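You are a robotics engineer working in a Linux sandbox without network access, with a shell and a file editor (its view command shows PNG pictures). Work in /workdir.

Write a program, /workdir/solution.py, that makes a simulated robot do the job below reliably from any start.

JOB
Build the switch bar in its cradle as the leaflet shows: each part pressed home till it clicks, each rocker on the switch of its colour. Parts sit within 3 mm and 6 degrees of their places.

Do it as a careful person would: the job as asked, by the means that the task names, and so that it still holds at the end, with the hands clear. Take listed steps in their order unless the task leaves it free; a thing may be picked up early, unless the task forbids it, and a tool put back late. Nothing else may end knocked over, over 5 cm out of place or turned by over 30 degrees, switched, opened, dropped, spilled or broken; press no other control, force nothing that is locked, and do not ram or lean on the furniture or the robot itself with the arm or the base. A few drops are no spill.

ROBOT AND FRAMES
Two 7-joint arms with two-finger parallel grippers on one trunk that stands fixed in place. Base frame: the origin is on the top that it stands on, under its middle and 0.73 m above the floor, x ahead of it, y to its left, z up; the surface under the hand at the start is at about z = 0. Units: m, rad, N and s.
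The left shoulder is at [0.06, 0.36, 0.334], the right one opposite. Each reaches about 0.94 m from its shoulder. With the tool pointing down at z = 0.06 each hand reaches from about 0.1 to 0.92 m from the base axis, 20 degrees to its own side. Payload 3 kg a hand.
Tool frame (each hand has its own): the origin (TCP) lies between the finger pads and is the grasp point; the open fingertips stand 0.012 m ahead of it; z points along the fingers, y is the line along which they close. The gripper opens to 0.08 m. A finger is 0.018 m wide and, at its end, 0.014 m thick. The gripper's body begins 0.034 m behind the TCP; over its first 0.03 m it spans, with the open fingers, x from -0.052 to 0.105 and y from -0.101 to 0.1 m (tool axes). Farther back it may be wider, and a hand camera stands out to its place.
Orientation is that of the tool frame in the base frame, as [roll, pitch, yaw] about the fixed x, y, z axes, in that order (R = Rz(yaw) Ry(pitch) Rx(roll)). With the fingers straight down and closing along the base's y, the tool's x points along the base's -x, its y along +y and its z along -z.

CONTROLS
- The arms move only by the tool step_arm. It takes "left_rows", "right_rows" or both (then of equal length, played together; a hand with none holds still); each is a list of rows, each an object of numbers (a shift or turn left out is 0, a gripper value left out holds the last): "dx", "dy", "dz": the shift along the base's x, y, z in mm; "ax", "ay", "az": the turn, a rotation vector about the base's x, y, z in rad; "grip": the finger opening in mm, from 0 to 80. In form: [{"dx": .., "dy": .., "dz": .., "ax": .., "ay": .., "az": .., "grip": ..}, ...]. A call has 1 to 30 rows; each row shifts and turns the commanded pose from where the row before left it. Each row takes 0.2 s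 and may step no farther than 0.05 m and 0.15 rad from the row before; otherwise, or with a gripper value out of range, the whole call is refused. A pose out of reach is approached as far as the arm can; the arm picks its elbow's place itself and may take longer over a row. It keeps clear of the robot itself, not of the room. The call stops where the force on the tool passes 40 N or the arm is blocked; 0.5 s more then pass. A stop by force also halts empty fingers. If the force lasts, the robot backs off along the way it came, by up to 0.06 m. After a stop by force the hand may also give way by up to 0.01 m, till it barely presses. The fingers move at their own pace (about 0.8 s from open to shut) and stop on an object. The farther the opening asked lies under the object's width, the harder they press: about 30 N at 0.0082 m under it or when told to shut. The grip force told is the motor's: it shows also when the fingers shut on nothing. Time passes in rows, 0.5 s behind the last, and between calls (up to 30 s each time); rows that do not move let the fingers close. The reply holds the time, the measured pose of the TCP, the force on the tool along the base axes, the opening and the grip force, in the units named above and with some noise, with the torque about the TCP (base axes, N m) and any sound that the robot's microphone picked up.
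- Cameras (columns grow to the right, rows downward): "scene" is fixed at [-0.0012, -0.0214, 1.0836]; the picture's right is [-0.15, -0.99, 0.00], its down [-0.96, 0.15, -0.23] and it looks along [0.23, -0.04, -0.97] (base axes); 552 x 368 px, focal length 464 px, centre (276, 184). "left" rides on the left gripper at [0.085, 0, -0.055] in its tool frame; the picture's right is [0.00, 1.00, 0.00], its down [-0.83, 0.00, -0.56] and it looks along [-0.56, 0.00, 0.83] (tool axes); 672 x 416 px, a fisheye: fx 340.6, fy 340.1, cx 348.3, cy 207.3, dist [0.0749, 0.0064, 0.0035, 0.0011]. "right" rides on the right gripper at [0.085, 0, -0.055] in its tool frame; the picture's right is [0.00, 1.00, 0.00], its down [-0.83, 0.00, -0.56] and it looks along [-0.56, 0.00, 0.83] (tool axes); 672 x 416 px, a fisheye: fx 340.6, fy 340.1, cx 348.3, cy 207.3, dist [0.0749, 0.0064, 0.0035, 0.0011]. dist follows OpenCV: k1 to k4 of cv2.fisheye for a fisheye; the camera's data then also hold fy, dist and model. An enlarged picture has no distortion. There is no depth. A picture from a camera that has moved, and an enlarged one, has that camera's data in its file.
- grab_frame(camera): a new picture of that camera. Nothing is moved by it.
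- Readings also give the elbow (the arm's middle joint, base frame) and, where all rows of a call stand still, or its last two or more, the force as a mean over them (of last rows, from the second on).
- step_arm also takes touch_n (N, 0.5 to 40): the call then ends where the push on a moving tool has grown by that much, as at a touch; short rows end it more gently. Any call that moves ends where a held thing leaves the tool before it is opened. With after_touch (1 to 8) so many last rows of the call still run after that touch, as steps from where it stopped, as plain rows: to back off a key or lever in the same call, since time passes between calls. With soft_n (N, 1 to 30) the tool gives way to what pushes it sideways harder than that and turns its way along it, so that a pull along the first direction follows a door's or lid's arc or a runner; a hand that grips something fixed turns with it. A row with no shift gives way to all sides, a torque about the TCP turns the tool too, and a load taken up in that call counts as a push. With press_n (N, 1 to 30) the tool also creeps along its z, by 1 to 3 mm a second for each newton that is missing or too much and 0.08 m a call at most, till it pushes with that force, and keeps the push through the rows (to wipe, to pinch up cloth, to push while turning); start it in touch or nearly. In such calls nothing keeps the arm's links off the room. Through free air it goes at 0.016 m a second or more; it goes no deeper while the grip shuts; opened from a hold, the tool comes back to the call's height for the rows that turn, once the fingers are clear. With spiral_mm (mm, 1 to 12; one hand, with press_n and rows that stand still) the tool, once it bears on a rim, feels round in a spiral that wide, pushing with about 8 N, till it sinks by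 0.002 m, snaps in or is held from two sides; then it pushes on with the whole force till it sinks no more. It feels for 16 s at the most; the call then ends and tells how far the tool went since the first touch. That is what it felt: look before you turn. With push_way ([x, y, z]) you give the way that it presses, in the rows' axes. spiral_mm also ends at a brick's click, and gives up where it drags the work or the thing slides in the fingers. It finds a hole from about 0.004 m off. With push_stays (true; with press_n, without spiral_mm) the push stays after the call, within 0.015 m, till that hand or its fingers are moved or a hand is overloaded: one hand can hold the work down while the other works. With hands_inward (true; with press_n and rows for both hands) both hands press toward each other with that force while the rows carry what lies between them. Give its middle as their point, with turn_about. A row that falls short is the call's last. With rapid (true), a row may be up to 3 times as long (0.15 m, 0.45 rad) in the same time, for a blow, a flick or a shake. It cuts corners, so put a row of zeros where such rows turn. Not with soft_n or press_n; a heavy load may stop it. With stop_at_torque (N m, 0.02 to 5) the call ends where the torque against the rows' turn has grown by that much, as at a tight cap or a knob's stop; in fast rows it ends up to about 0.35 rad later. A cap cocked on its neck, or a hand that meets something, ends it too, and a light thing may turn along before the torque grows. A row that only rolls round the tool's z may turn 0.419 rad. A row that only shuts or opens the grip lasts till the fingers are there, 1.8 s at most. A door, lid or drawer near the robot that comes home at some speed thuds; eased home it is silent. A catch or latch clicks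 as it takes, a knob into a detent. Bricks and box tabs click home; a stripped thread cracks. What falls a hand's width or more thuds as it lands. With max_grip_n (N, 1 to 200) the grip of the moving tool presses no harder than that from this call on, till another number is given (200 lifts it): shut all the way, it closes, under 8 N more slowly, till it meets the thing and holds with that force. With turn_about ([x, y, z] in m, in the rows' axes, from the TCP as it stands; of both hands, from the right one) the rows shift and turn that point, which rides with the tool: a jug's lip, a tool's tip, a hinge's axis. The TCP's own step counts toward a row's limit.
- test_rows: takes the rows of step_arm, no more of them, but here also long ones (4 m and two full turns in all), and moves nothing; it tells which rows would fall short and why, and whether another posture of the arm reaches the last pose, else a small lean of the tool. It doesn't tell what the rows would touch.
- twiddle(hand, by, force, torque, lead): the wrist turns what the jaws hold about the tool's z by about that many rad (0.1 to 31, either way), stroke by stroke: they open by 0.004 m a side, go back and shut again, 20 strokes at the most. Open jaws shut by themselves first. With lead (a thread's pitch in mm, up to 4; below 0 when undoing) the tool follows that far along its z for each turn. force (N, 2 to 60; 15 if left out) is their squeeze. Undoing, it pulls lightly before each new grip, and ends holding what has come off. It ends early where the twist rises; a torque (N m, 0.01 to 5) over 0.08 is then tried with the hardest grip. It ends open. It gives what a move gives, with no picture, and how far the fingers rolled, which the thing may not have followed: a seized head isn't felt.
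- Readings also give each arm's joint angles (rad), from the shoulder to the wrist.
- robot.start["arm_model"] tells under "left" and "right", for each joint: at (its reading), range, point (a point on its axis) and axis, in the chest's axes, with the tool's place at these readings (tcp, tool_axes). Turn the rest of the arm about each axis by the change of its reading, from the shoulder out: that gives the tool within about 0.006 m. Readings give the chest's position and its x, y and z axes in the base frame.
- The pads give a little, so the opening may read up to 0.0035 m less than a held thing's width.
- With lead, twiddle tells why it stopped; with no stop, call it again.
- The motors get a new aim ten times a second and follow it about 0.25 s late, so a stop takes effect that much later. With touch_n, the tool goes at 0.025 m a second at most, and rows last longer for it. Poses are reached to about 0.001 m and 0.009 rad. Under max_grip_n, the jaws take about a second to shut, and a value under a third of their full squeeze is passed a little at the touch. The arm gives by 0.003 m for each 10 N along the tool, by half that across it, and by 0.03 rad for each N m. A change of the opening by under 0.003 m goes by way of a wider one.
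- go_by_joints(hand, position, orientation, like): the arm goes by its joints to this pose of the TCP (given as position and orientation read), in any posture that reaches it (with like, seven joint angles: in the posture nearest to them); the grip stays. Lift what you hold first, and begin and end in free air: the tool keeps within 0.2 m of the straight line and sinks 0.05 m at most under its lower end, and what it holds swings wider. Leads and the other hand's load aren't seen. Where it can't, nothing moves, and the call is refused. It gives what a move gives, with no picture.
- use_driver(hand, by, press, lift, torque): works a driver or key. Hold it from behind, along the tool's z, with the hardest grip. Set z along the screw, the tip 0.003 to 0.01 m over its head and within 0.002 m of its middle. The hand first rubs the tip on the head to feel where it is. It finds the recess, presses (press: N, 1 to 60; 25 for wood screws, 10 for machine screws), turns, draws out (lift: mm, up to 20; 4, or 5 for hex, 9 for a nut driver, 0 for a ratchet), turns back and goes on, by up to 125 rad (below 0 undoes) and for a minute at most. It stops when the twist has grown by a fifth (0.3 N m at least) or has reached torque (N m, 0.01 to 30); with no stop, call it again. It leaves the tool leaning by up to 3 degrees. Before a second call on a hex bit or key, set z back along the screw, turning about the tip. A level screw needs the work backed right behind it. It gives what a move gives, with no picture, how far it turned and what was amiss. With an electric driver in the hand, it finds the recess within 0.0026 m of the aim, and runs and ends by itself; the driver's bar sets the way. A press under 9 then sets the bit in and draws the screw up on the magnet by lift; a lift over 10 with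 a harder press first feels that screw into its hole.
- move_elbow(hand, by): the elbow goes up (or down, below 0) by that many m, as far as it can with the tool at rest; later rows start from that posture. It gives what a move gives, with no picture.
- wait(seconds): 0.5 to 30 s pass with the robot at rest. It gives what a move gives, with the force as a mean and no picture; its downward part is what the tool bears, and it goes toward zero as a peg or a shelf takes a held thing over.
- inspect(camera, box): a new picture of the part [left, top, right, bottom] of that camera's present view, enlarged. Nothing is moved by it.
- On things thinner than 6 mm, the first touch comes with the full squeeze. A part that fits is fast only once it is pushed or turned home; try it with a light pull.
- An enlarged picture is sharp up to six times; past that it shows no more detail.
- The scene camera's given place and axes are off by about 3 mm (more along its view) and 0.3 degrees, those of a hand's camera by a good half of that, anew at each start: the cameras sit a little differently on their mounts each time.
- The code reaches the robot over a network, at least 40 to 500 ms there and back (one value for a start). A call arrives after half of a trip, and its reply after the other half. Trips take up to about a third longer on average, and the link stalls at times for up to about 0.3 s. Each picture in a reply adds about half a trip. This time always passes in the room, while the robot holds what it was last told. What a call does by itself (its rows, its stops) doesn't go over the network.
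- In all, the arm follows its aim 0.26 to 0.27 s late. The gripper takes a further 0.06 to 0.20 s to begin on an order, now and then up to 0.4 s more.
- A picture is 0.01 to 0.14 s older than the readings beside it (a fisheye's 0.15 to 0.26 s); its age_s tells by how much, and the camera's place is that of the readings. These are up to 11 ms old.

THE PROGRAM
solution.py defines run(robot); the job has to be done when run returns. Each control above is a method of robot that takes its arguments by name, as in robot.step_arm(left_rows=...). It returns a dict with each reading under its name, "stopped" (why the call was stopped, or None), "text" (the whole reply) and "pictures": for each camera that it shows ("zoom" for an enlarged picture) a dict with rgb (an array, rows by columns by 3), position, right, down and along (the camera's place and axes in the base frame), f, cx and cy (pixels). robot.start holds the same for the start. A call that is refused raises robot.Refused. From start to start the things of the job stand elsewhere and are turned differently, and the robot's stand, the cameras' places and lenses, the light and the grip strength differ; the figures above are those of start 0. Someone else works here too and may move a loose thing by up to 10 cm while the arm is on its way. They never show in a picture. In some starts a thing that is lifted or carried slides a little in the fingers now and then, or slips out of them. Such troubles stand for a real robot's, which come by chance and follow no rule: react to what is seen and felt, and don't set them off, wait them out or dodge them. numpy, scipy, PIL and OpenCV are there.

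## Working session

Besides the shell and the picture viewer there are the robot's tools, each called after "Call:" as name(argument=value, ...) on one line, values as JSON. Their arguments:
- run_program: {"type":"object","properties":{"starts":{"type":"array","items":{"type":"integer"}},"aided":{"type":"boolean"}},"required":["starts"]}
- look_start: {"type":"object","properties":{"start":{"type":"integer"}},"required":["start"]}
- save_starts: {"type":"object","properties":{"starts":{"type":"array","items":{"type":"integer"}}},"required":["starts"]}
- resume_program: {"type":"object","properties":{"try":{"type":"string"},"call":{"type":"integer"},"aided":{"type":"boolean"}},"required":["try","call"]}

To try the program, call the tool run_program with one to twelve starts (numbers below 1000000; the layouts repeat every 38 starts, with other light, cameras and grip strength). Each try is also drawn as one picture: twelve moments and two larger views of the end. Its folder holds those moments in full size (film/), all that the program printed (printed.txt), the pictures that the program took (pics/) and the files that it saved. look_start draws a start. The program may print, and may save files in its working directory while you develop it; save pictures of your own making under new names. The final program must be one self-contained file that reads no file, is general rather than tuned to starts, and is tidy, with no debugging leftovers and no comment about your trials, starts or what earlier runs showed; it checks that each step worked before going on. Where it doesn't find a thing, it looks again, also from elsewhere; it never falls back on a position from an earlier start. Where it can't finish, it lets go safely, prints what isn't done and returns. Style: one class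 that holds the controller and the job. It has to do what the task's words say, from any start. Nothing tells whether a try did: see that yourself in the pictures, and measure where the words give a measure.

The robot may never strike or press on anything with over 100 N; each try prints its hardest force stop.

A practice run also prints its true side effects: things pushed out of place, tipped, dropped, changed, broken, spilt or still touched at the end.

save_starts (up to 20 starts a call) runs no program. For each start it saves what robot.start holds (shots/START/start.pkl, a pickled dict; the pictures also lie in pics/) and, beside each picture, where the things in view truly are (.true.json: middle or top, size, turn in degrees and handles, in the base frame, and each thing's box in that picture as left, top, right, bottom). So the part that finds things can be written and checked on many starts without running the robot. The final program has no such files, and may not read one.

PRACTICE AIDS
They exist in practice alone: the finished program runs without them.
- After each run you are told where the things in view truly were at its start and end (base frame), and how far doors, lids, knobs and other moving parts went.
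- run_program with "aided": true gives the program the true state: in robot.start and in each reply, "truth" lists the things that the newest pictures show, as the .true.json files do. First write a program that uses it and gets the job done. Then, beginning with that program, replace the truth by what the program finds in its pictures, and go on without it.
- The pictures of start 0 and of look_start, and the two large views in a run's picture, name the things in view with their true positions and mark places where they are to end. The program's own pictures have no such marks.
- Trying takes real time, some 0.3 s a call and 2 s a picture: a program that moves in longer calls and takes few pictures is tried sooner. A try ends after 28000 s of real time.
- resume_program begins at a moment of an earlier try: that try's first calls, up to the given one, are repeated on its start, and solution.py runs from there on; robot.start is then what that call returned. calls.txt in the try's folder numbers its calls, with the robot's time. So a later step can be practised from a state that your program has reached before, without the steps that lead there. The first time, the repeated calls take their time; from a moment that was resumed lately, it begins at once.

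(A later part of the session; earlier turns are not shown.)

```bash
cd /workdir; cat src/c_parts.py; cat src/g_plan.py
```

```text
def gripper(width, margin=0.0):
    """The gripper at this opening, in the tool's frame."""
    half, m = width / 2, margin
    fingers = [solid(x + m, (s * (half + inner - m), s * (half + outer + m)), (top, bottom + m))
               for s in (-1, 1) for x, inner, outer, top, bottom in
               ((9, 0, 14.5, -5.5, 12.3), (10, 7, 20, -12, -5.5), (10.5, 11, 25, -20, -12), (10.5, 12, 28, -34, -20))]
    return join(*fingers, solid(26, 101, (-110, -34)), solid((-52, 0), 45, (-110, -38)))


def cradle_shape():
    pieces = [block(107.7, 41.7, (0, 8.1), 0.5), solid(132, 12, (0, 7))]
    for s in (-1, 1):
        end = (s * 87.6, s * 93.6), 34.6, (8.1, 20.3)
        pieces += [solid(*end), frame_edges(*end, 0.4, lambda a, b: (a + b)[2] <= 0 or (a + b)[0] * s >= 0)]
        for t in (-1, 1):
            side = (s * 54.9, s * 87.6), (t * 28.6, t * 34.6), (8.1, 20.3)
            pieces += [solid(*side), frame_edges(*side, 0.4, lambda a, b: (a + b)[0] * s <= 0 and (
                (a + b)[2] <= 0 or (a + b)[1] * t >= 0))]
    return join(*pieces)


def box_shape():
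    return join(frame_edges(87, 28, (0, 26.3), 0.4), walls(87, 28, 84, 25, (0, 26)), solid(87, 28, (0, 3)),
                outline(84.6, 25.9, 26.3), outline(83.8, 25, 3.2), spot(-40, 0, 3.2, 4), spot(40, 0, 3.2, 4))


def grid_shape():
    return join(frame_edges(87, 25.1, (5.1, 9), 0.4), walls(87, 25, 70, 15, (5, 9)), spot(-79, 0, 9, 4),
                *[solid((x - 2, x + 2), 15, (5, 9)) for x in range(-48, 49, 24)],
                *[outline((x - 10.2, x + 10.2), 15.4, 9) for x in range(-60, 61, 24)],
                *[solid(83, (s * 21, s * 24.5), (0, 5)) for s in (-1, 1)])


def plate_shape():
    return join(frame_edges(88.9, 29.1, (0, 9), 0.5), walls(89, 29, 71.6, 18.6, (0, 9)), outline(71.6, 18.6, 9))


def module_shape(*peg):
    foot = frame_edges(9.6, 14.8, (2.5, 9), 0.3, lambda a, b: (a + b)[2] == 0)
    return join(block(11, 18, (9, 21.1), 1.0), solid(9.6, 14.8, (0, 9)), foot, *peg)


def strip_shape():
    return join(block(32, 4.5, (0, 15), 0.6), *[spot(x, 0, 15.3, 2.25) for x in range(-24, 25, 12)])


# How each kind of part is handled. grip: the height of the middle of the faces that the fingers take. tips: how far
# the fingertips stay above its underside. play: how far the fingers open to let it go. force: what brings it home.
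HANDLING = {"box": Record(grip=17, tips=7.7, play=10, force=12), "strip": Record(grip=10, tips=4.7, play=7, force=10),
            "grid": Record(grip=7, tips=1.7, play=6, force=10), "module": Record(grip=16, tips=11, play=10, force=16),
            "plate": Record(grip=4.5, tips=0.6, play=10, force=16), "cap": Record(grip=6, tips=1.4, play=10, force=7)}
REST_HEIGHT, ON_REST = 10, ("grid", "plate")


def part(name, kind, body, colour, seat, marks=(), tone=None, period=np.pi):
    """seat: its place along the bar and its height in the cradle. marks: points and their colours. tone: how much
    brighter than the table a colourless part is, as a logarithm. period: the turn that leaves it the same."""
    corners = np.vstack(body.hulls)
    low, high = corners.min(0), corners.max(0)
    return Record(name=name, kind=kind, body=body, colour=colour, seat=frame(seat[0], 0, seat[1]), marks=marks,
                  tone=tone, period=period, corners=corners, size=high - low, middle=(low + high) / 2,
                  long=high[0] - low[0] > 100, handling=HANDLING.get(kind), pose=None, home=False, moves=0,
                  likeness=1.0)


def cradle_part():
    brackets = [((x, y, 20.3), "green") for x in (-90.6, 90.6) for y in (-20, 0, 20)]
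    return part("cradle", "cradle", cradle_shape(), "plain", (0, 0), brackets)


def rest_part():
    bars = [solid((x - 4, x + 4), 32, (0, REST_HEIGHT)) for x in (-175, -45, 45, 175)]
    return part("rest", "rest", join(solid(179, 6, (0, 5)), *bars), "wood", (0, 0))


def leaflet_parts():
    """The parts in the order of the leaflet. The bar's x runs from the robot's left to its right."""
    switch = module_shape(block(3.1, 6, (20, 25.6), 0.9))
    rocker = join(block(9.7, 14, (0, 11), 0.7), underside(outline(5, 12.5, 0), outline(3.7, 7.8, 0)))
    lens = join(cylinder(8, 0, 14, 5.6), underside(spot(0, 0, 0, 5.5), spot(0, 0, -0.3, 3.8)))
    knob = join(cylinder(9.9, 0, 15.1, 0.5), underside(spot(0, 0, 0, 5), spot(0, 0, -0.3, 3.4)))
    lever, holes = [((0, 0, 25.6), "plain")], [((0, y, 21), "dark") for y in (-8, 8)]
    screws = [((x, y, 15.3), "other") for x in (-24, 0, 24) for y in (-0.8, 0.8)]
    return [
        part("back box", "box", box_shape(), "plain", (0, 8), [((-40, 0, 3), "red"), ((40, 0, 3), "blue")], 0.45,
             2 * np.pi),
        part("red strip", "strip", strip_shape(), "red", (-40, 11), screws),
        part("blue strip", "strip", strip_shape(), "blue", (40, 11), screws),
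        part("grid", "grid", grid_shape(), "plain", (0, 29), [((-79, 0, 9), "warm")], 0.15, 2 * np.pi),
        part("pilot", "module", module_shape(cylinder(3.4, 21, 27.6, 2.8)), "plain", (-60, 29), tone=-0.1),
        part("red switch", "module", switch, "red", (-36, 29), lever),
        part("blue switch", "module", switch, "blue", (-12, 29), lever),
        part("dimmer", "module", module_shape(cylinder(3, 21, 28.7, 2.5)), "plain", (12, 29), tone=0.53),
        part("first outlet", "module", module_shape(), "plain", (36, 29), holes, 0.97),
        part("second outlet", "module", module_shape(), "plain", (60, 29), holes, 0.97),
        part("face plate", "plate", plate_shape(), "plain", (0, 38), tone=1.0),
        part("lens", "cap", lens, "orange", (-60, 50), period=0),
        part("red rocker", "cap", rocker, "red", (-36, 50)),
        part("blue rocker", "cap", rocker, "blue", (-12, 50)),
        part("knob", "cap", knob, "plain", (12, 50), tone=0.8, period=0),
    ]



# ---------------------------------------------------------------- ways and grasps

FEET = {"left": np.array([60.0, 360, 0]), "right": np.array([60.0, -360, 0])}
EASY_TWIST = {"left": -np.pi / 4, "right": np.pi / 4}
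MIRROR = {"left": np.diag([1.0, -1, 1, 1]), "right": np.eye(4)}
SHOULDER, UPPER_ARM, FOREARM, HAND = np.array([[60, -360, 334], [82.5, 0, 316], [-82.5, 0, 384], [-88, 0, 207]])
JOINT_LOW = np.array([-2.86, -1.73, -2.86, 0.10, -2.86, -0.58, -3.65])
JOINT_HIGH = np.array([2.86, 1.73, 2.86, 3.04, 2.86, 3.12, 2.08])
POSTS = np.array([[60, -360], [60, 360], [0, 0]])
# How far the hand, the wrist's two joints, the forearm's two ends and the elbow stay from each foot and the mast.
POST_ROOM = np.array([[99, 99, 30], [135, 135, 65], [130, 170, 117], [120, 130, 114], [0, 130, 114], [0, 130, 100]])
FAR_LIMIT = 640
DOWN = np.diag([-1.0, 1, -1, 1])
MOUNT = frame(85, 0, -55) @ turn(-34.2 * DEG * Y) @ frame(yaw=np.pi / 2)
PITCHES = np.array([0, -8, 8, -16, 16, -26, 26, -31, -36, 36, 45, 50, 55, 60]) * DEG
PITCH_RANGE = -26 * DEG, 45 * DEG
DETOUR = 15


def lattice(body):
    """Points spread through the shape's boxes."""
    points = []
    for low, high in body.boxes:
        spacing = max(5, np.linalg.norm(high - low) / 18)
        points += itertools.product(*(np.linspace(a, b, int((b - a) / spacing) + 2) for a, b in zip(low, high)))
    return np.array(points)


@functools.lru_cache(maxsize=None)
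def hand_points(width):
    return lattice(join(gripper(width), solid((26, 105), 28, (-110, -42)), solid(42, 42, (-260, -110))))


HAND_BODY = hand_points(0)[hand_points(0)[:, 2] < -33]


def arm_terms(hand, pose):
    """A tool pose as its distance, bearing and height from the arm's foot, the wrist's twist and the tool's swing."""
    x, y, z = pose[:3, 3] - FEET[hand]
    swing = unit(np.cross(-Z, pose[:3, 2])) * np.arccos(np.clip(-pose[2, 2], -1, 1))
    yaw, bearing = heading(turn(-swing) @ pose @ DOWN), np.arctan2(y, x)
    return np.r_[np.hypot(x, y), bearing, z, wrap(yaw - bearing - EASY_TWIST[hand]), apply(frame(yaw=-yaw), swing)[:2]]


def arm_pose(hand, terms):
    distance, bearing, z, twist, *swing = terms
    place = FEET[hand] + (distance * np.cos(bearing), distance * np.sin(bearing), z)
    return frame(*place, twist + bearing + EASY_TWIST[hand]) @ turn([*swing, 0]) @ DOWN


def turns(axis, angles):
    return Rotation.from_rotvec(np.outer(angles, axis)).as_matrix()


def postures(pose):
    """The right arm's postures for a tool pose: their joint angles, points on their links, and the elbow's axis."""
    q7 = np.tile(wrap(np.arange(-52, 53) * 0.06 - arm_terms("right", pose)[3]) - EASY_TWIST["right"], 2)
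    wrist = pose[:3, :3] @ turns(-Z, q7)
    back = (SHOULDER - pose[:3, 3]) @ wrist + HAND
    upper, lower = np.linalg.norm(UPPER_ARM), np.linalg.norm(FOREARM)
    bend = ((back ** 2).sum(1) - upper ** 2 - lower ** 2) / (2 * upper * lower)
    q4 = np.arccos(bend.clip(-1, 0.999)) + np.arcsin(UPPER_ARM[0] / upper) - np.arcsin(FOREARM[0] / lower)
    x, _, z = (-FOREARM - turns(-Y, q4) @ UPPER_ARM).T
    sine = np.clip(-back[:, 1] / x, -1, 1)
    q5 = np.arctan2(sine, np.sqrt(1 - sine ** 2) * np.repeat([1, -1], len(sine) // 2))
    q6 = wrap(np.arctan2(x * np.cos(q5), z) - np.arctan2(back[:, 0], back[:, 2]) - 1) + 1
    forearm = wrist @ turns(-Y, q6) @ turns(-Z, q5)
    arm = forearm @ turns(-Y, q4)
    side = np.where(arm[:, 0, 0] * arm[:, 0, 2] + arm[:, 1, 0] * arm[:, 1, 2] < 0, -1, 1) * np.sign(arm[:, 2, 2])
    joints = np.c_[np.arctan2(side * arm[:, 1, 2], side * arm[:, 0, 2]), side * np.arccos(arm[:, 2, 2].clip(-1, 1)),
                   np.arctan2(side * arm[:, 2, 1], -side * arm[:, 2, 0]), q4, q5, q6, q7]
    elbow, joint = SHOULDER + arm @ UPPER_ARM, pose[:3, 3] - wrist @ HAND
    links = np.stack([joint + wrist[..., 0] * HAND[0], joint, joint - 110 * forearm[..., 2],
                      joint - 260 * forearm[..., 2], elbow], 1)
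    exact = (np.abs(bend) < 0.999) & (np.abs(back[:, 1]) < np.abs(x))
    return joints[exact], links[exact], arm[exact, :, 1]


def easiest_posture(hand, pose):
    """The best posture for a tool pose. Its strain is 0 with the arm at ease and 10 at about its limits."""
    pose = MIRROR[hand] @ pose @ MIRROR[hand]
    joints, links, axis = postures(pose)
    if not len(joints):
        return Record(strain=1e3, joints=None, elbow=0)
    body = np.linalg.norm(apply(pose, hand_points(60))[:, None, :2] - POSTS, axis=2).min(0) - POST_ROOM[0]
    gap = np.minimum((np.linalg.norm(links[:, :, None, :2] - POSTS, axis=3) - POST_ROOM[1:]).min((1, 2)), body.min())
    play = np.minimum(joints - JOINT_LOW, JOINT_HIGH - joints)
    excess = np.c_[1 - gap / 50, 1.1 - play / [0.9, 0.4, 0.9, 0.45, 0.9, 0.4, 0.9], (1.8 - joints[:, 3]) / 1.15,
                   (links[:, 0, 0] - FAR_LIMIT) / 80 + 1]
    costs = 10 * (excess.clip(0, 1.2) ** 4).sum(1) + 1.5 * (12 - gap).clip(0) + 8 * axis[:, 2] ** 2
    costs += 1e3 * (play.min(1) < 0) + (links[:, 0, 0] - FAR_LIMIT).clip(0) + 16 * ramp(abs(joints[:, 4]), 1.5, 2.4)
    best = costs.argmin()
    return Record(strain=costs[best], joints=joints[best].tolist(), elbow=links[best, -1, 2])


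def strain(hand, pose):
    return easiest_posture(hand, pose).strain


def way(hand, start, goal, points, heights):
    """Poses along an arc round the arm's foot, lifted so that the tool's points stay over the map's surface."""
    a, b = arm_terms(hand, start), arm_terms(hand, goal)
    out, bearing, up, twist, *swing = b - a
    count = max(np.linalg.norm([out, bearing * max(a[0], b[0]), up]) / 15,
                np.linalg.norm([twist + bearing, *swing]) / 0.09)
    poses = [arm_pose(hand, terms) for terms in np.linspace(a, b, int(count) + 2)]
    farthest = np.array([apply(pose, points)[:, 0].max() for pose in poses])
    excess = (farthest - max(FAR_LIMIT, farthest[0], farthest[-1])).clip(0)
    poses = [frame(-back) @ pose for back, pose in zip(excess, poses)]
    lifts = ndimage.maximum_filter1d([max(0.0, overlap(heights, points, pose)) for pose in poses], 5)
    steps = np.arange(len(poses))
    lifts = (lifts - 12 * np.abs(steps - steps[:, None])).max(1)
    return [frame(z=lift) @ pose for lift, pose in zip(lifts, poses)]


def backed_off(pose):
    """The pose moved away from the nearest of the arms' feet and the mast, to where the hand has room to turn."""
    away = min(pose[:2, 3] - POSTS, key=np.linalg.norm)
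    return frame(*unit(unit(away) + (0.7, 0)) * max(0, 270 - np.linalg.norm(away))) @ pose


def thinned(poses):
    return [poses[round(i)] for i in np.linspace(0, len(poses) - 1, min(len(poses), 20))]


def upright(pose):
    return pose[2, 2] > np.cos(3.5 * DEG)


def levelled(thing, pose, floor):
    """The thing standing exactly upright at this height, where it is."""
    return frame(*apply(pose, thing.middle)[:2], floor, heading(pose))


def twins(thing, pose, steps=2):
    """The poses at which the thing looks the same; a round one is turned in so many steps."""
    count = round(2 * np.pi / thing.period) if thing.period else steps
    return [pose @ frame(yaw=2 * np.pi * i / count) for i in range(count)]


def resting_lies(thing):
    """The ways that the thing can lie on the table or the rest."""
    if thing.long:
        return [frame(), frame(z=REST_HEIGHT)]
    tilts = map(turn, (0 * X, X * np.pi / 2, Y * np.pi / 2, X * np.pi))
    return [frame(z=-apply(tilt, thing.corners)[:, 2].min()) @ tilt for tilt in tilts]


def pinches(thing):
    """Where the fingers can take the thing: the point between them, the axis that they close along, the width there,
    and whether it can go into the bar so held."""
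    middle, (length, width, _) = thing.handling.grip * Z, thing.size
    if thing.kind == "grid":
        return [(middle, X, 3.6, True)]
    found = [(middle, Y, width, True)]
    if thing.period and thing.kind != "plate":
        found += [(middle + s * 0.38 * length * X, Y, width, False) for s in (-1, 1)]
    if thing.period and not thing.long:
        found += [(middle + s * 0.35 * width * Y, X, length, False) for s in ((0, -1, 1) if width > 20 else (0,))]
    if thing.kind == "box":
        found += [(np.array([x, y, 21]), Y, 3, False) for x in (-50, 0, 50) for y in (-26.5, 26.5)]
    return found


def stances(thing, pose, pinch, axis):
    """The poses that the thing may have between the shut fingers, and how far they have to turn it to get there."""
    if thing.period == 0 and abs(pose[2, 2]) < 0.97:
        return [(pose @ frame(yaw=np.arctan2(pose[2, 1], pose[2, 0]) - np.pi * (pose[2, 0] < 0)), 0)]
    if thing.period == 0:
        return [(pose @ frame(yaw=spin * DEG), 0) for spin in range(0, 180, 15)]
    closing, middle = pose[:3, :3] @ axis, apply(pose, pinch)
    slant = np.arcsin(np.clip(closing[2], -1, 1))
    pose = turn(unit(np.cross(Z, closing)) * slant, middle) @ pose
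    skews = np.array([0] if thing.long else [0, -15, 15, -30, 30]) * DEG
    return [(turn(Z * skew, middle) @ pose, np.hypot(skew, slant)) for skew in skews if abs(slant) < 0.7]


def grasps(thing, pose):
    """The ways to take the thing where it lies. A fitting grasp is one that can also put it into the bar. The roll is
    how the hand has to turn it so that it ends nearer to upright when it is set down."""
    leans = [(0, 0)] + [(s * a * DEG, -s * b) for s in (-1, 1) for a, b in ((7, 0), (9, 7)) if thing.kind == "plate"]
    rooms = (3,) if thing.kind == "grid" else (6, 3)
    for pinch, axis, width, fitting in pinches(thing):
        for (lying, skew), side in itertools.product(stances(thing, pose, pinch, axis), (-1, 1)):
            closing, middle = side * lying[:3, :3] @ axis, apply(lying, pinch)
            level = frame(*middle, np.arctan2(-closing[0], closing[1]))
            tipped = np.arctan2(lying[:3, 2] @ level[:3, 0], lying[2, 2])
            floor = apply(pose, thing.corners)[:, 2].min() + 1.4
            if abs(tipped) < 0.6:
                floor = max(floor - 0.8, middle[2] - pinch[2] + thing.handling.tips)
            pitches = [np.clip(tipped, *PITCH_RANGE)] if thing.long else PITCHES
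            span = width / np.cos(skew) + 18 * np.tan(abs(skew))
            for pitch, (lean, aside), room in itertools.product(pitches, leans, rooms):
                dip = 12.3 * np.cos(pitch) + 9 * abs(np.sin(pitch))
                tool = level @ frame(z=max(0, floor + dip - middle[2])) @ turn(X * lean) @ turn(Y * pitch) @ DOWN
                lift = max(0, 2 - apply(tool, HAND_BODY)[:, 2].min())
                if lift > 1 + thing.handling.grip - thing.handling.tips:
                    continue
                tool = frame(z=lift) @ tool
                roll = righting_roll(tipped, pitch)
                direct = fitting and upright(pose) and skew < 4 * DEG and abs(pitch - tipped) < 20 * DEG
                cost = ((pitch - tipped * (abs(tipped) < 0.6)) / DEG / 16) ** 2 * (1 if upright(pose) else 0.2)
                cost += (abs(lean) + abs(skew)) / DEG / 5 + abs(aside) / 5 + (6 - room + lift) / 2 + 5 * any(pinch[:2])
                cost += 0 if direct else DETOUR if roll is not None else 3 * DETOUR
                yield Record(pose=lying, level=level, tool=frame(*level[:3, 1] * aside) @ tool, pitch=pitch,
                             grip=inverse(tool) @ lying, opening=round(min(80, span + 2 * (room + abs(aside)))),
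                             width=width, roll=roll or 0.0, fitting=direct, cost=cost)


def righting_roll(tipped, pitch):
    """The roll that brings a tipped thing upright, or an overturned one onto its side; None if it is too far."""
    for end in [0] if abs(tipped) < 2.1 else [np.pi / 2, -np.pi / 2]:
        wanted = wrap(end - tipped)
        roll = np.clip(pitch + wanted, min(pitch, PITCH_RANGE[0]), max(pitch, PITCH_RANGE[1])) - pitch
        if abs(wanted - roll) < 0.38:
            return roll
    return None


def vantage_points(hand, point, headroom):
    """Tool poses that show a point from four sides, as far as the arm has room, and how awkward they are."""
    options, chosen, total = [], [], 0
    for yaw, pitch in itertools.product(np.arange(12) * 30 * DEG, np.array([-10, 10, 30, 50]) * DEG):
        tool = frame(*point, yaw) @ turn(Y * pitch) @ frame(z=100) @ DOWN
        lift = max(0, overlap(headroom, hand_points(80), tool))
        tool = frame(z=lift) @ tool
        options.append((strain(hand, tool) + lift / 15 + 3 * pitch, tool, unit(apply(tool, MOUNT[:3, 3]) - point)))
    for _ in range(4):
        costs = [cost + sum(25 * ramp(sight @ other[2], 0.4, 1) ** 2 for other in chosen) for cost, _, sight in options]
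        chosen, total = chosen + [options[np.argmin(costs)]], total + min(costs)
    return total, sorted((tool for _, tool, _ in chosen), key=lambda tool: arm_terms(hand, tool)[3])


def crowding(maps, width, tool):
    """How near the hand comes to other things: 0 well clear, 10 at a touch."""
    return sum(weight * np.clip(overlap(heights, hand_points(width), tool), 0, most)
               for heights, weight, most in zip(maps, (6, 1, 0.3), (30, 4, 4)))


def repetition(failed, hand, tool):
    """How much a grasp is like one that has failed: in its place and the way it closes, or all over."""
    near = np.linalg.norm((tool - failed.tool)[:2, 3]) < 25
    alike = hand == failed.hand and np.linalg.norm(rotation_between(tool, failed.tool)) < 0.2
    return near * (8 * (abs(tool[:3, 1] @ failed.tool[:3, 1]) > 0.95) + 12 * alike)


def clearing(thing, grasp, hand, maps):
    """A pose on open table to set the thing down at and take it well from, rolled toward upright."""
    held = turn(Y * grasp.roll) @ inverse(grasp.level) @ grasp.pose
    fingers = apply(held @ inverse(grasp.grip), hand_points(grasp.opening))
    sink = min(apply(held, thing.corners)[:, 2].min(), fingers[:, 2].min() - 1.2)
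    held = frame(*-apply(held, thing.middle)[:2], -sink) @ held
    room, places = ndimage.distance_transform_edt(maps[0] == 0), []
    wanted = np.linalg.norm(thing.size) / 2 + (45 if upright(held) else 90)
    for x, y in itertools.product(range(170, 471, 30), range(-330, 301, 30)):
        cost = max(0, wanted - heights_under(room, np.array([x, y]))) / 2
        places.append((cost + np.hypot(x - grasp.pose[0, 3], y - grasp.pose[1, 3]) / 80, x, y))
    next_grasps = [other for other in grasps(thing, frame()) if other.cost == 0][:2]
    best = np.inf, None
    for (cost, x, y), yaw in itertools.product(sorted(places)[:40], np.arange(12) * np.pi / 6):
        if cost + 1 > best[0]:
            break
        goal = frame(x, y, 0, yaw) @ held
        tool, flat = goal @ inverse(grasp.grip), frame(x, y, 0, heading(goal))
        cost += strain(hand, tool) + crowding(maps, grasp.opening, tool)
        cost += 5 * max(0, overlap(maps[2], lattice(thing.body), goal))
        if cost < best[0]:
            cost += min(crowding(maps, other.opening, flat @ other.tool) + strain(side, flat @ other.tool)
                        for other in next_grasps for side in FEET)
        best = min(best, (cost, goal), key=lambda choice: choice[0])
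    return best[1]
```

```bash
cd /workdir; cat dbg.py | head -150; cat e0.py; grep -n "" runs/052_start87/calls.txt | sed -n 1,3p; awk '$0 ~ /6[3-6][0-9]\.[0-9]/' runs/052_start87/calls.txt | head -60
```

```text
import pickle,time
np.set_printoptions(suppress=True,precision=1,linewidth=200)
LOG=open('log.txt','w')
def log(*a): print(*a,file=LOG,flush=True)
def six(T): return np.r_[T[:3,3],Rotation.from_matrix(T[:3,:3]).as_rotvec()/DEG]
AG=[]; _refine=refine
def refine(*a,**k):
    r=_refine(*a,**k); AG.append(r[1]); del AG[:-4]; return r
class Dev(SwitchBarBuilder):
    total=0; limit=2500; n=0; t=0; now=''; events=[]
    def event(self,s): self.events.append(f'{self.now}:{s}'); log('  ## EVENT',s)
    def note(self,reply):
        r=super().note(reply); self.reply=r; self.t=r['time_s']; known=('left_','right_','chest','time_s','left joints','right joints')
        extra=[l[:220] for l in r['text'].split('\n') if not l.startswith(known) and 'as was asked' not in l and 'stops so far' not in l]
        if extra: log('   !',r['time_s'],extra)
        if 'left the tool' in r['text']:
            p=self.tool[self.working][:3,3]; g=self.taken; goal=self.bar@self.thing.seat
            self.event(f'DROP(t{self.t-g[0]:.0f} d{np.linalg.norm((p-g[1])[:2]):.0f} left{np.linalg.norm((p-goal[:3,3])[:2]):.0f} z{p[2]:.0f})')
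        if self.t>self.limit: raise SystemExit('time')
        if 'out of reach' in r['text']: self.event('reach'); log(r['text'])
        if 'heard: pop' in r['text']: self.event('POP')
        if 'blocked' in str(r['stopped']) or '40' in str(r['stopped']): self.event('blocked'); log(r['text'])
        return r
    def look(self,hand,*a,**k):
        v=super().look(hand,*a,**k); Dev.n+=1; v.n=Dev.n
        pickle.dump(dict(jpg=cv2.imencode('.jpg',v.rgb,[cv2.IMWRITE_JPEG_QUALITY,97,cv2.IMWRITE_JPEG_SAMPLING_FACTOR,cv2.IMWRITE_JPEG_SAMPLING_FACTOR_444])[1],**{k:getattr(v,k) for k in('hand','tool','camera','focal','centre','width')},cast=self.cast.get(hand),parts=[(t.name,t.pose,getattr(t,'grip',None),t.home,getattr(t,'look',None)) for t in self.parts],bar=self.bar,cradle=self.cradle.pose,now=self.now,by=sys._getframe(2).f_code.co_name),open(f'v{Dev.n:03d}.pkl','wb'))
        return v
    def truth(self,thing):
        r=self.robot.grab_frame(camera='scene'); t=r.get('truth') or []; t=t['things'] if isinstance(t,dict) else t
        for x in t:
            if all(w in x['name'] for w in thing.name.split() if w not in('first','second')): log('   truth',{k:v for k,v in x.items() if k!='box'})
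    def state(self): pickle.dump({k:getattr(self,k) for k in('cast','mount','cradle','parts','bar')}|{'clutter':self.clutter.astype(np.float16)},open(f'state_{self.now.replace(" ","_")}.pkl','wb'))
    def calibrate(self,hand):
        r=super().calibrate(hand); T=self.mount[hand]@inverse(MOUNT); log('cal',hand,r,six(T),'cradle',self.cradle.pose[:2,3],round(heading(self.cradle.pose)/DEG,2)); return r
    def verdict(self,hand,poses):
        r=super().verdict(hand,poses); self.tests+=1; Dev.total+=1
        if Dev.total>1500: raise SystemExit('tests')
        if 'every row' not in r: log('   test',hand,len(poses),'%.0f'%strain(hand,poses[-1]),six(poses[-1])[:3],r[:160],'| NO' if 'no clear' in r else '| alt')
        return r
    tests=0
    def change_posture(self,hand,pose):
        r=super().change_posture(hand,pose); self.event('joints' if r else 'JOINTS?'); log('   q',self.reply[hand+'_joint angles']); return r
    def work_free(self,hand):
        a=self.tool[hand]; self.tests=0; r=super().work_free(hand); self.event('free' if r else 'FREE?'); log('   free',self.tests,(self.tool[hand]-a)[:3,3],rotation_between(a,self.tool[hand]),self.joints[hand]); return r
    def raise_elbow(self,hand):
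        e,t=self.elbow[hand],self.t; super().raise_elbow(hand)
        if self.t>t: log('   elbow %.0f -> %.0f (%.0f) %.0fs'%(e,self.elbow[hand],easiest_posture(hand,self.tool[hand]).elbow,self.t-t),self.reply[hand+'_joint angles'])
    def plan(self,thing,failures):
        self.tests=0; t0=time.process_time(); p=super().plan(thing,failures)
        if p is None: self.event('noplan'); return p
        log(f' plan t={self.t} {p.hand} seats={p.seats} cost {p.total:.0f} strain {strain(p.hand,p.tool):.0f} pitch {p.pitch/DEG:.0f} roll {p.roll/DEG:.0f} w{p.width:.0f} open {p.opening} at',thing.pose[:3,3],'tests',self.tests,'cpu %.0f'%(time.process_time()-t0))
        if not p.seats: self.event('roll' if abs(p.roll)>.5 else 'reloc')
        return p
    def look_closely(self,hand,thing):
        b=thing.pose; r=super().look_closely(hand,thing); log(f' hover v{Dev.n}',r,six(inverse(b)@thing.pose))
        if not r: self.event('gone')
        return r
    def find(self,thing,near):
        r=super().find(thing,near); log(f' find v{Dev.n}',r,near,six(thing.pose) if r else '')
        self.truth(thing)
        if not r: self.event('lost')
        return r
    def examine(self,thing,point):
        s,p=super().examine(thing,point); log(f' examine v{Dev.n}',point,'%.2f'%s,*((apply(p,thing.middle),'tilt %.0f'%(np.arccos(p[2,2].clip(-1,1))/DEG)) if s else ()))
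        if s and not upright(p): self.event('tilt%.0f'%(np.arccos(p[2,2].clip(-1,1))/DEG))
        return s,p
    def take(self,plan,shift):
        r=super().take(plan,shift); self.taken=self.t,self.tool[plan.hand][:3,3]; log(' take',r,'w %.1f'%self.width[plan.hand],six(inverse(shift@plan.tool)@self.tool[plan.hand]))
        if not r: self.event('miss')
        return r
    def learn_grip(self,thing,plan):
        r=super().learn_grip(thing,plan); self.taken=self.t,self.tool[plan.hand][:3,3]; log(f' grip v{Dev.n}',six(thing.grip@inverse(plan.grip)),'bias',six(thing.look@inverse(thing.grip)),'agree %.2f'%AG[-3])
        if not r: self.event('badgrip')
        return r
    def check_grip(self,hand,thing):
        g=thing.grip; super().check_grip(hand,thing); d=six(thing.grip@inverse(g)); log(f' slid v{Dev.n}',d,'w %.1f'%self.width[hand])
        if np.abs(d[:3]).max()>1.2 or np.abs(d[3:]).max()>3: self.event('slid%.0f'%d[2])
    def send(self,hand,rows,**o):
        r=super().send(hand,rows,**o)
        if self.pressing and o:
            th,pl=self.pressing; log('   ',{k:v for k,v in o.items() if k!='push_way'},len(rows),r,six(inverse(pl.goal)@self.tool[hand]@th.grip),'F',self.reply[hand+'_wrist_force'],'click' if self.clicked else '')
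        if 'spiral_mm' in o: self.event('spiral')
        return r
    pressing=None
    def open_resting(self,hand,opening):
        a=self.tool[hand]; super().open_resting(hand,opening); log('    open',(self.tool[hand]-a)[:3,3],'F',self.force[hand],'w %.1f'%self.width[hand])
    def press_home(self,thing,plan):
        self.pressing=thing,plan; r=super().press_home(thing,plan); self.pressing=None; log(' home',r)
        if not r: self.event('nothome')
        return r
    def seen_in_seat(self,hand,thing):
        r=super().seen_in_seat(hand,thing); self.agreement=AG[-1]; log(f' bar v{Dev.n}',six(inverse(self.cradle.pose)@self.bar)[[0,1,5]].round(2).tolist(),'%.2f'%self.agreement)
        if self.agreement<.55: self.event('seat%.2f'%self.agreement)
        return r
    def fit(self,thing):
        self.thing=thing; self.now=thing.name; log('==',thing.name,'t',self.t); self.state(); r=super().fit(thing)
        if not r: self.event('FAIL')
        return r
import sys
def run(robot):
    j=Dev(robot)
    try: j.build()
    finally: print(' '.join(j.events)[:600])
1:1 1.3 s wait
2:2 1.6 s test_rows
3:3 5.3 s step_arm
318 633.4 s step_arm
319 633.7 s inspect
320 636.0 s step_arm
321 639.8 s step_arm
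322 641.4 s step_arm
323 641.8 s inspect
324 644.0 s step_arm
325 644.3 s test_rows
326 646.8 s step_arm
327 647.1 s inspect
328 649.1 s step_arm
329 653.2 s step_arm
330 654.9 s step_arm
331 656.4 s step_arm
332 658.0 s step_arm
333 659.6 s step_arm
334 661.3 s step_arm
335 662.9 s step_arm
336 665.5 s step_arm
337 666.2 s test_rows
```

```bash
cd /workdir; grep -h "EVENT POP" -B4 -A8 runs/0[3-5]*/log.txt | grep -v "^   test" | grep -v "head pan" | cut -c1-150 | tail -150; grep -c "EVENT POP" runs/0[3-5]*/log.txt | grep -v ":0"
```

```text
    {'press_n': 13} 4 True [-0.2 -0.2 -0.3 -0.1 -0.   0. ] F [-5.9, -2.7, 11.0] click
   ! 510.7 ['heard: pop']
  ## EVENT POP
   ! 513.8 ['heard: snap']
    {'press_n': 19} 4 True [-0.4 -0.3 -1.  -0.1 -0.  -0.1] F [-4.6, -6.3, 19.8] click
   ! 515.9 ['heard: pop']
  ## EVENT POP
   ! 518.6 ['heard: snap']
    {'press_n': 25} 4 True [-0.2 -0.  -0.8 -0.1 -0.   0.1] F [-3.4, -9.3, 24.6] click
   ! 520.8 ['heard: pop']
  ## EVENT POP
   truth {'name': 'white face plate', 'centre': [0.295, 0.09, 0.078], 'size': [0.178, 0.058, 0.009], 'yaw': -90.0, 'tilt': 0, 'foot_top_z': [0.073, 0.
--
    {'press_n': 13} 4 True [ 0.1  0.3 -0.2 -0.1 -0.2  0.1] F [-0.6, -1.2, 11.1] click
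  ## EVENT POP
    open [-0.7 -2.1 -0.9] F [0.1, -0.3, 0.4] w 37.9
    {'press_n': 19} 4 True [ 0.6 -0.5 -2.1  0.  -0.1 -0.1] F [-2.1, -5.2, 18.2] 
    {'press_n': 25} 4 True [ 1.  -0.7 -2.3  0.  -0.2 -0.2] F [-3.0, -5.0, 26.1] 
 home False
runs/039_start24/log.txt:3
runs/052_start87/log.txt:1
```

```bash
cd /workdir; ls runs/052_start87 runs/052_start87/film | head -150 | tr '\n' ' '; cat t7.py; cat cs.py; cat runs/052_start87/printed.txt | head
```

```text
runs/052_start87: calls.txt film film.png log.txt pics printed.txt solution.py state_back_box.pkl state_blue_strip.pkl state_blue_switch.pkl state_dimmer.pkl state_face_plate.pkl state_first_outlet.pkl state_grid.pkl state_lens.pkl state_pilot.pkl state_red_rocker.pkl state_red_strip.pkl state_red_switch.pkl state_second_outlet.pkl v001.pkl v002.pkl v003.pkl v004.pkl v005.pkl v006.pkl v007.pkl v008.pkl v009.pkl v010.pkl v011.pkl v012.pkl v013.pkl v014.pkl v015.pkl v016.pkl v017.pkl v018.pkl v019.pkl v020.pkl v021.pkl v022.pkl v023.pkl v024.pkl v025.pkl v026.pkl v027.pkl v028.pkl v029.pkl v030.pkl v031.pkl v032.pkl v033.pkl v034.pkl v035.pkl v036.pkl v037.pkl v038.pkl v039.pkl v040.pkl v041.pkl v042.pkl v043.pkl v044.pkl v045.pkl v046.pkl v047.pkl v048.pkl v049.pkl v050.pkl v051.pkl v052.pkl v053.pkl v054.pkl v055.pkl v056.pkl v057.pkl v058.pkl v059.pkl v060.pkl v061.pkl v062.pkl v063.pkl v064.pkl v065.pkl v066.pkl v067.pkl v068.pkl v069.pkl v070.pkl v071.pkl v072.pkl v073.pkl v074.pkl v075.pkl v076.pkl v077.pkl v078.pkl v079.pkl v080.pkl v081.pkl v082.pkl v083.pkl v084.pkl v085.pkl v086.pkl v087.pkl v088.pkl v089.pkl v090.pkl v091.pkl v092.pkl v093.pkl v094.pkl v095.pkl  runs/052_start87/film: 00_0s.png 01_34s.png 02_74s.png 03_119s.png 04_173s.png 05_247s.png 06_308s.png 07_432s.png 08_599s.png 09_753s.png 10_859s.png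 11_979s.png from dev import *
ims=[]
for a in sys.argv[1:]:
    s,n=a.split(':'); r=R(s) if '_' not in s else 'runs/'+s
    for k in n.split(','):
        v=lv(r,int(k)); im=cv2.resize(((v.rgb/255.)**.7*255).astype(np.uint8),(450,450),interpolation=cv2.INTER_AREA); cv2.putText(im,f'{s}:{k}',(5,15),0,.5,(255,255,0)); ims.append(im)
save(ims,3)
import sys,glob,cv2,numpy as np,os
fs=sorted(glob.glob(sys.argv[1]+'/pics/*_zoom.png')); a,b=int(sys.argv[2]),int(sys.argv[3]); S=int(sys.argv[4]) if len(sys.argv)>4 else 250; W=1750//S
ims=[]
for f in fs:
    n=int(os.path.basename(f)[:3])
    if a<=n<=b:
        im=cv2.resize(((cv2.imread(f)/255.)**.7*255).astype(np.uint8),(S,S),interpolation=cv2.INTER_AREA); cv2.putText(im,str(n),(4,16),0,.55,(0,255,255),2); ims.append(im)
while len(ims)%W: ims.append(ims[0]*0)
cv2.imwrite('v/a.png',np.vstack([np.hstack(ims[i:i+W]) for i in range(0,len(ims),W)]))
Not fitted: red rocker, blue rocker, knob
blue strip:reloc red rocker:reloc red rocker:POP red rocker:nothome red rocker:tilt90 red rocker:miss red rocker:miss red rocker:miss red rocker:FAIL
```

```bash
cd /workdir; python t7.py 052_start87:63,66,67,68,69,78
```

```text
(no output)
```

View /workdir/v/a.png

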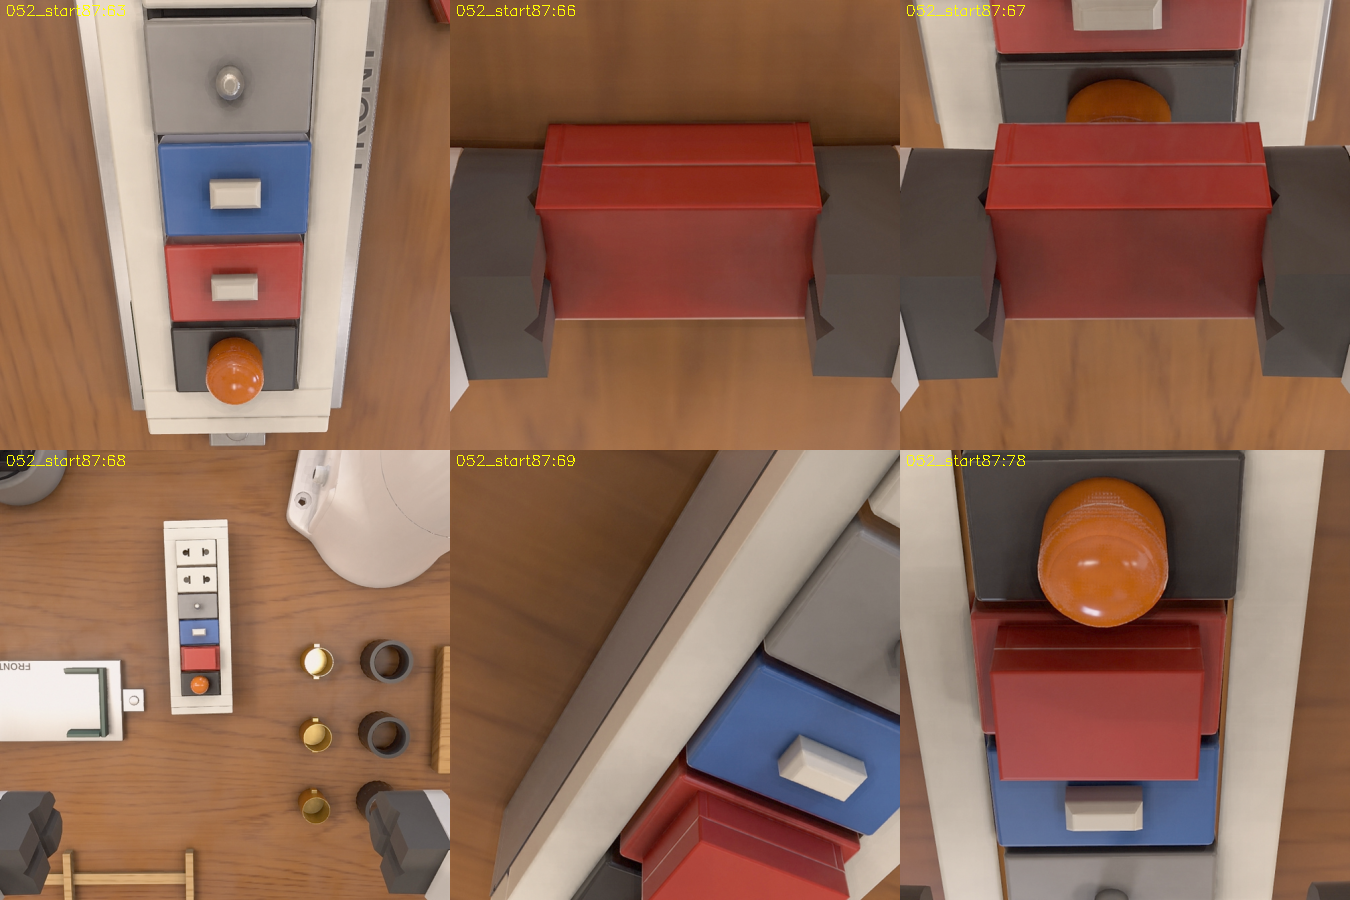

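```bash
cd /workdir; grep -v "head pan" runs/052_start94/log.txt | cut -c1-330 | sed -n 1,90p | awk '/^   test/{n++; if(n>14) next} {print}'; python t7.py 052_start94:19,20,21,22,23,24
```

```text
cal left True [ 2.2 -0.7 -1.2  0.1 -0.1  0.1] cradle [ 295.1 -209.8] -89.92
   elbow 602 -> 637 (641) 2s [-0.424, -0.623, -0.271, 2.571, -0.168, 1.185, 0.119]
cal right True [ 1.6  0.1 -0.3  0.2 -0.1  0.2] cradle [ 294.9 -210.1] -90.06
== back box t 97.0
   elbow 610 -> 635 (640) 2s [-0.391, -0.639, -0.304, 2.583, -0.188, 1.18, 0.136]
 plan t=121.2 left seats=True cost 2 strain 0 pitch 0 roll 0 w56 open 68 at [177.8  39.1   0. ] tests 1 cpu 0
 hover v15 True [-0.3  0.1  0.   0.   0.   0. ]
 take True w 55.9 [ 1.1  0.2 -0.2 -0.1 -0.2 -0.2]
 grip v16 [-1.3 -0.1  0.2  0.1  0.2  0.2] bias [-0. -0. -0. -0.  0.  0.] agree 0.83
 slid v17 [-0.  -0.   0.1 -0.   0.  -0. ] w 55.9
    {'touch_n': 5} 5 True [-0.2  0.6 15.7 -0.  -0.1  0. ] F [-0.1, 0.7, -0.9] 
    {'touch_n': 12} 20 False [-0.6 -0.4  0.   0.  -0.   0. ] F [0.4, 0.2, 1.9] 
    {'press_n': 13} 4 True [-0.3 -0.2  0.   0.  -0.   0. ] F [0.1, 3.6, 12.3] 
    open [-1.   1.9 -3.2] F [0.7, -0.1, 0.1] w 65.8
 home True
 bar v18 [-0.61, -0.81, 0.08] 0.74
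== red strip t 158.5
   test left 1 59 [ 174.6 -284.    18.1] left hand would fall short: row 1 (row 1: the arm would meet the robot's body; short by 0.02 m and 0.087 rad; no clear posture reaches the last pose from here;  | NO
   test left 8 59 [ 174.6 -284.    18.1] left hand would fall short: row 7 (row 7: the arm would meet the robot's body; short by 0.02 m and 0.087 rad; no clear posture reaches the last pose from here;  | NO
   test left 12 59 [ 174.6 -284.    18.1] left hand would fall short: row 11, 12 (row 11: the arm would meet the robot's body; short by 0.02 m and 0.0 rad; no clear posture reaches the last pose from he | NO
   test left 1 64 [ 174.6 -284.    19. ] left hand would fall short: row 1 (row 1: the arm would meet the robot's body; short by 0.009 m and 0.035 rad; no clear posture reaches the last pose from here; | NO
   test left 8 64 [ 174.6 -284.    19. ] left hand would fall short: row 7 (row 7: the arm would meet the robot's body; short by 0.011 m and 0.035 rad; no clear posture reaches the last pose from here; | NO
   test left 11 64 [ 174.6 -284.    19. ] left hand would fall short: row 10, 11 (row 10: the arm would meet the robot's body; short by 0.011 m and 0.0 rad; no clear posture reaches the last pose from h | NO
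   test left 1 71 [ 174.6 -284.    19. ] left hand would fall short: row 1 (row 1: the arm would meet the robot's body; short by 0.029 m and 0.052 rad; no clear posture reaches the last pose from here; | NO
   test left 8 71 [ 174.6 -284.    19. ] left hand would fall short: row 6, 7 (row 6: the arm would meet the robot's body; short by 0.007 m and 0.017 rad; no clear posture reaches the last pose from he | NO
   test left 11 71 [ 174.6 -284.    19. ] left hand would fall short: row 9, 10 (row 9: the arm would meet the robot's body; short by 0.012 m and 0.0 rad; no clear posture reaches the last pose from her | NO
   test left 1 67 [ 174.6 -284.    17. ] left hand would fall short: row 1 (row 1: the arm would meet the robot's body; short by 0.026 m and 0.105 rad; no clear posture reaches the last pose from here; | NO
   test left 8 67 [ 174.6 -284.    17. ] left hand would fall short: row 7 (row 7: the arm would meet the robot's body; short by 0.026 m and 0.105 rad; no clear posture reaches the last pose from here; | NO
   test left 12 67 [ 174.6 -284.    17. ] left hand would fall short: row 10, 11, 12 (row 10: the arm would meet the robot's body; short by 0.006 m and 0.0 rad; no clear posture reaches the last pose fr | NO
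   test left 1 74 [ 170.4 -307.9   18.1] left hand would fall short: row 1 (row 1: the arm would meet the robot's body; short by 0.034 m and 0.244 rad; no clear posture reaches the last pose from here; | NO
   test left 9 74 [ 170.4 -307.9   18.1] left hand would fall short: row 7, 8, 9 (row 7: the arm would meet the robot's body; short by 0.007 m and 0.052 rad; no clear posture reaches the last pose from | NO
```

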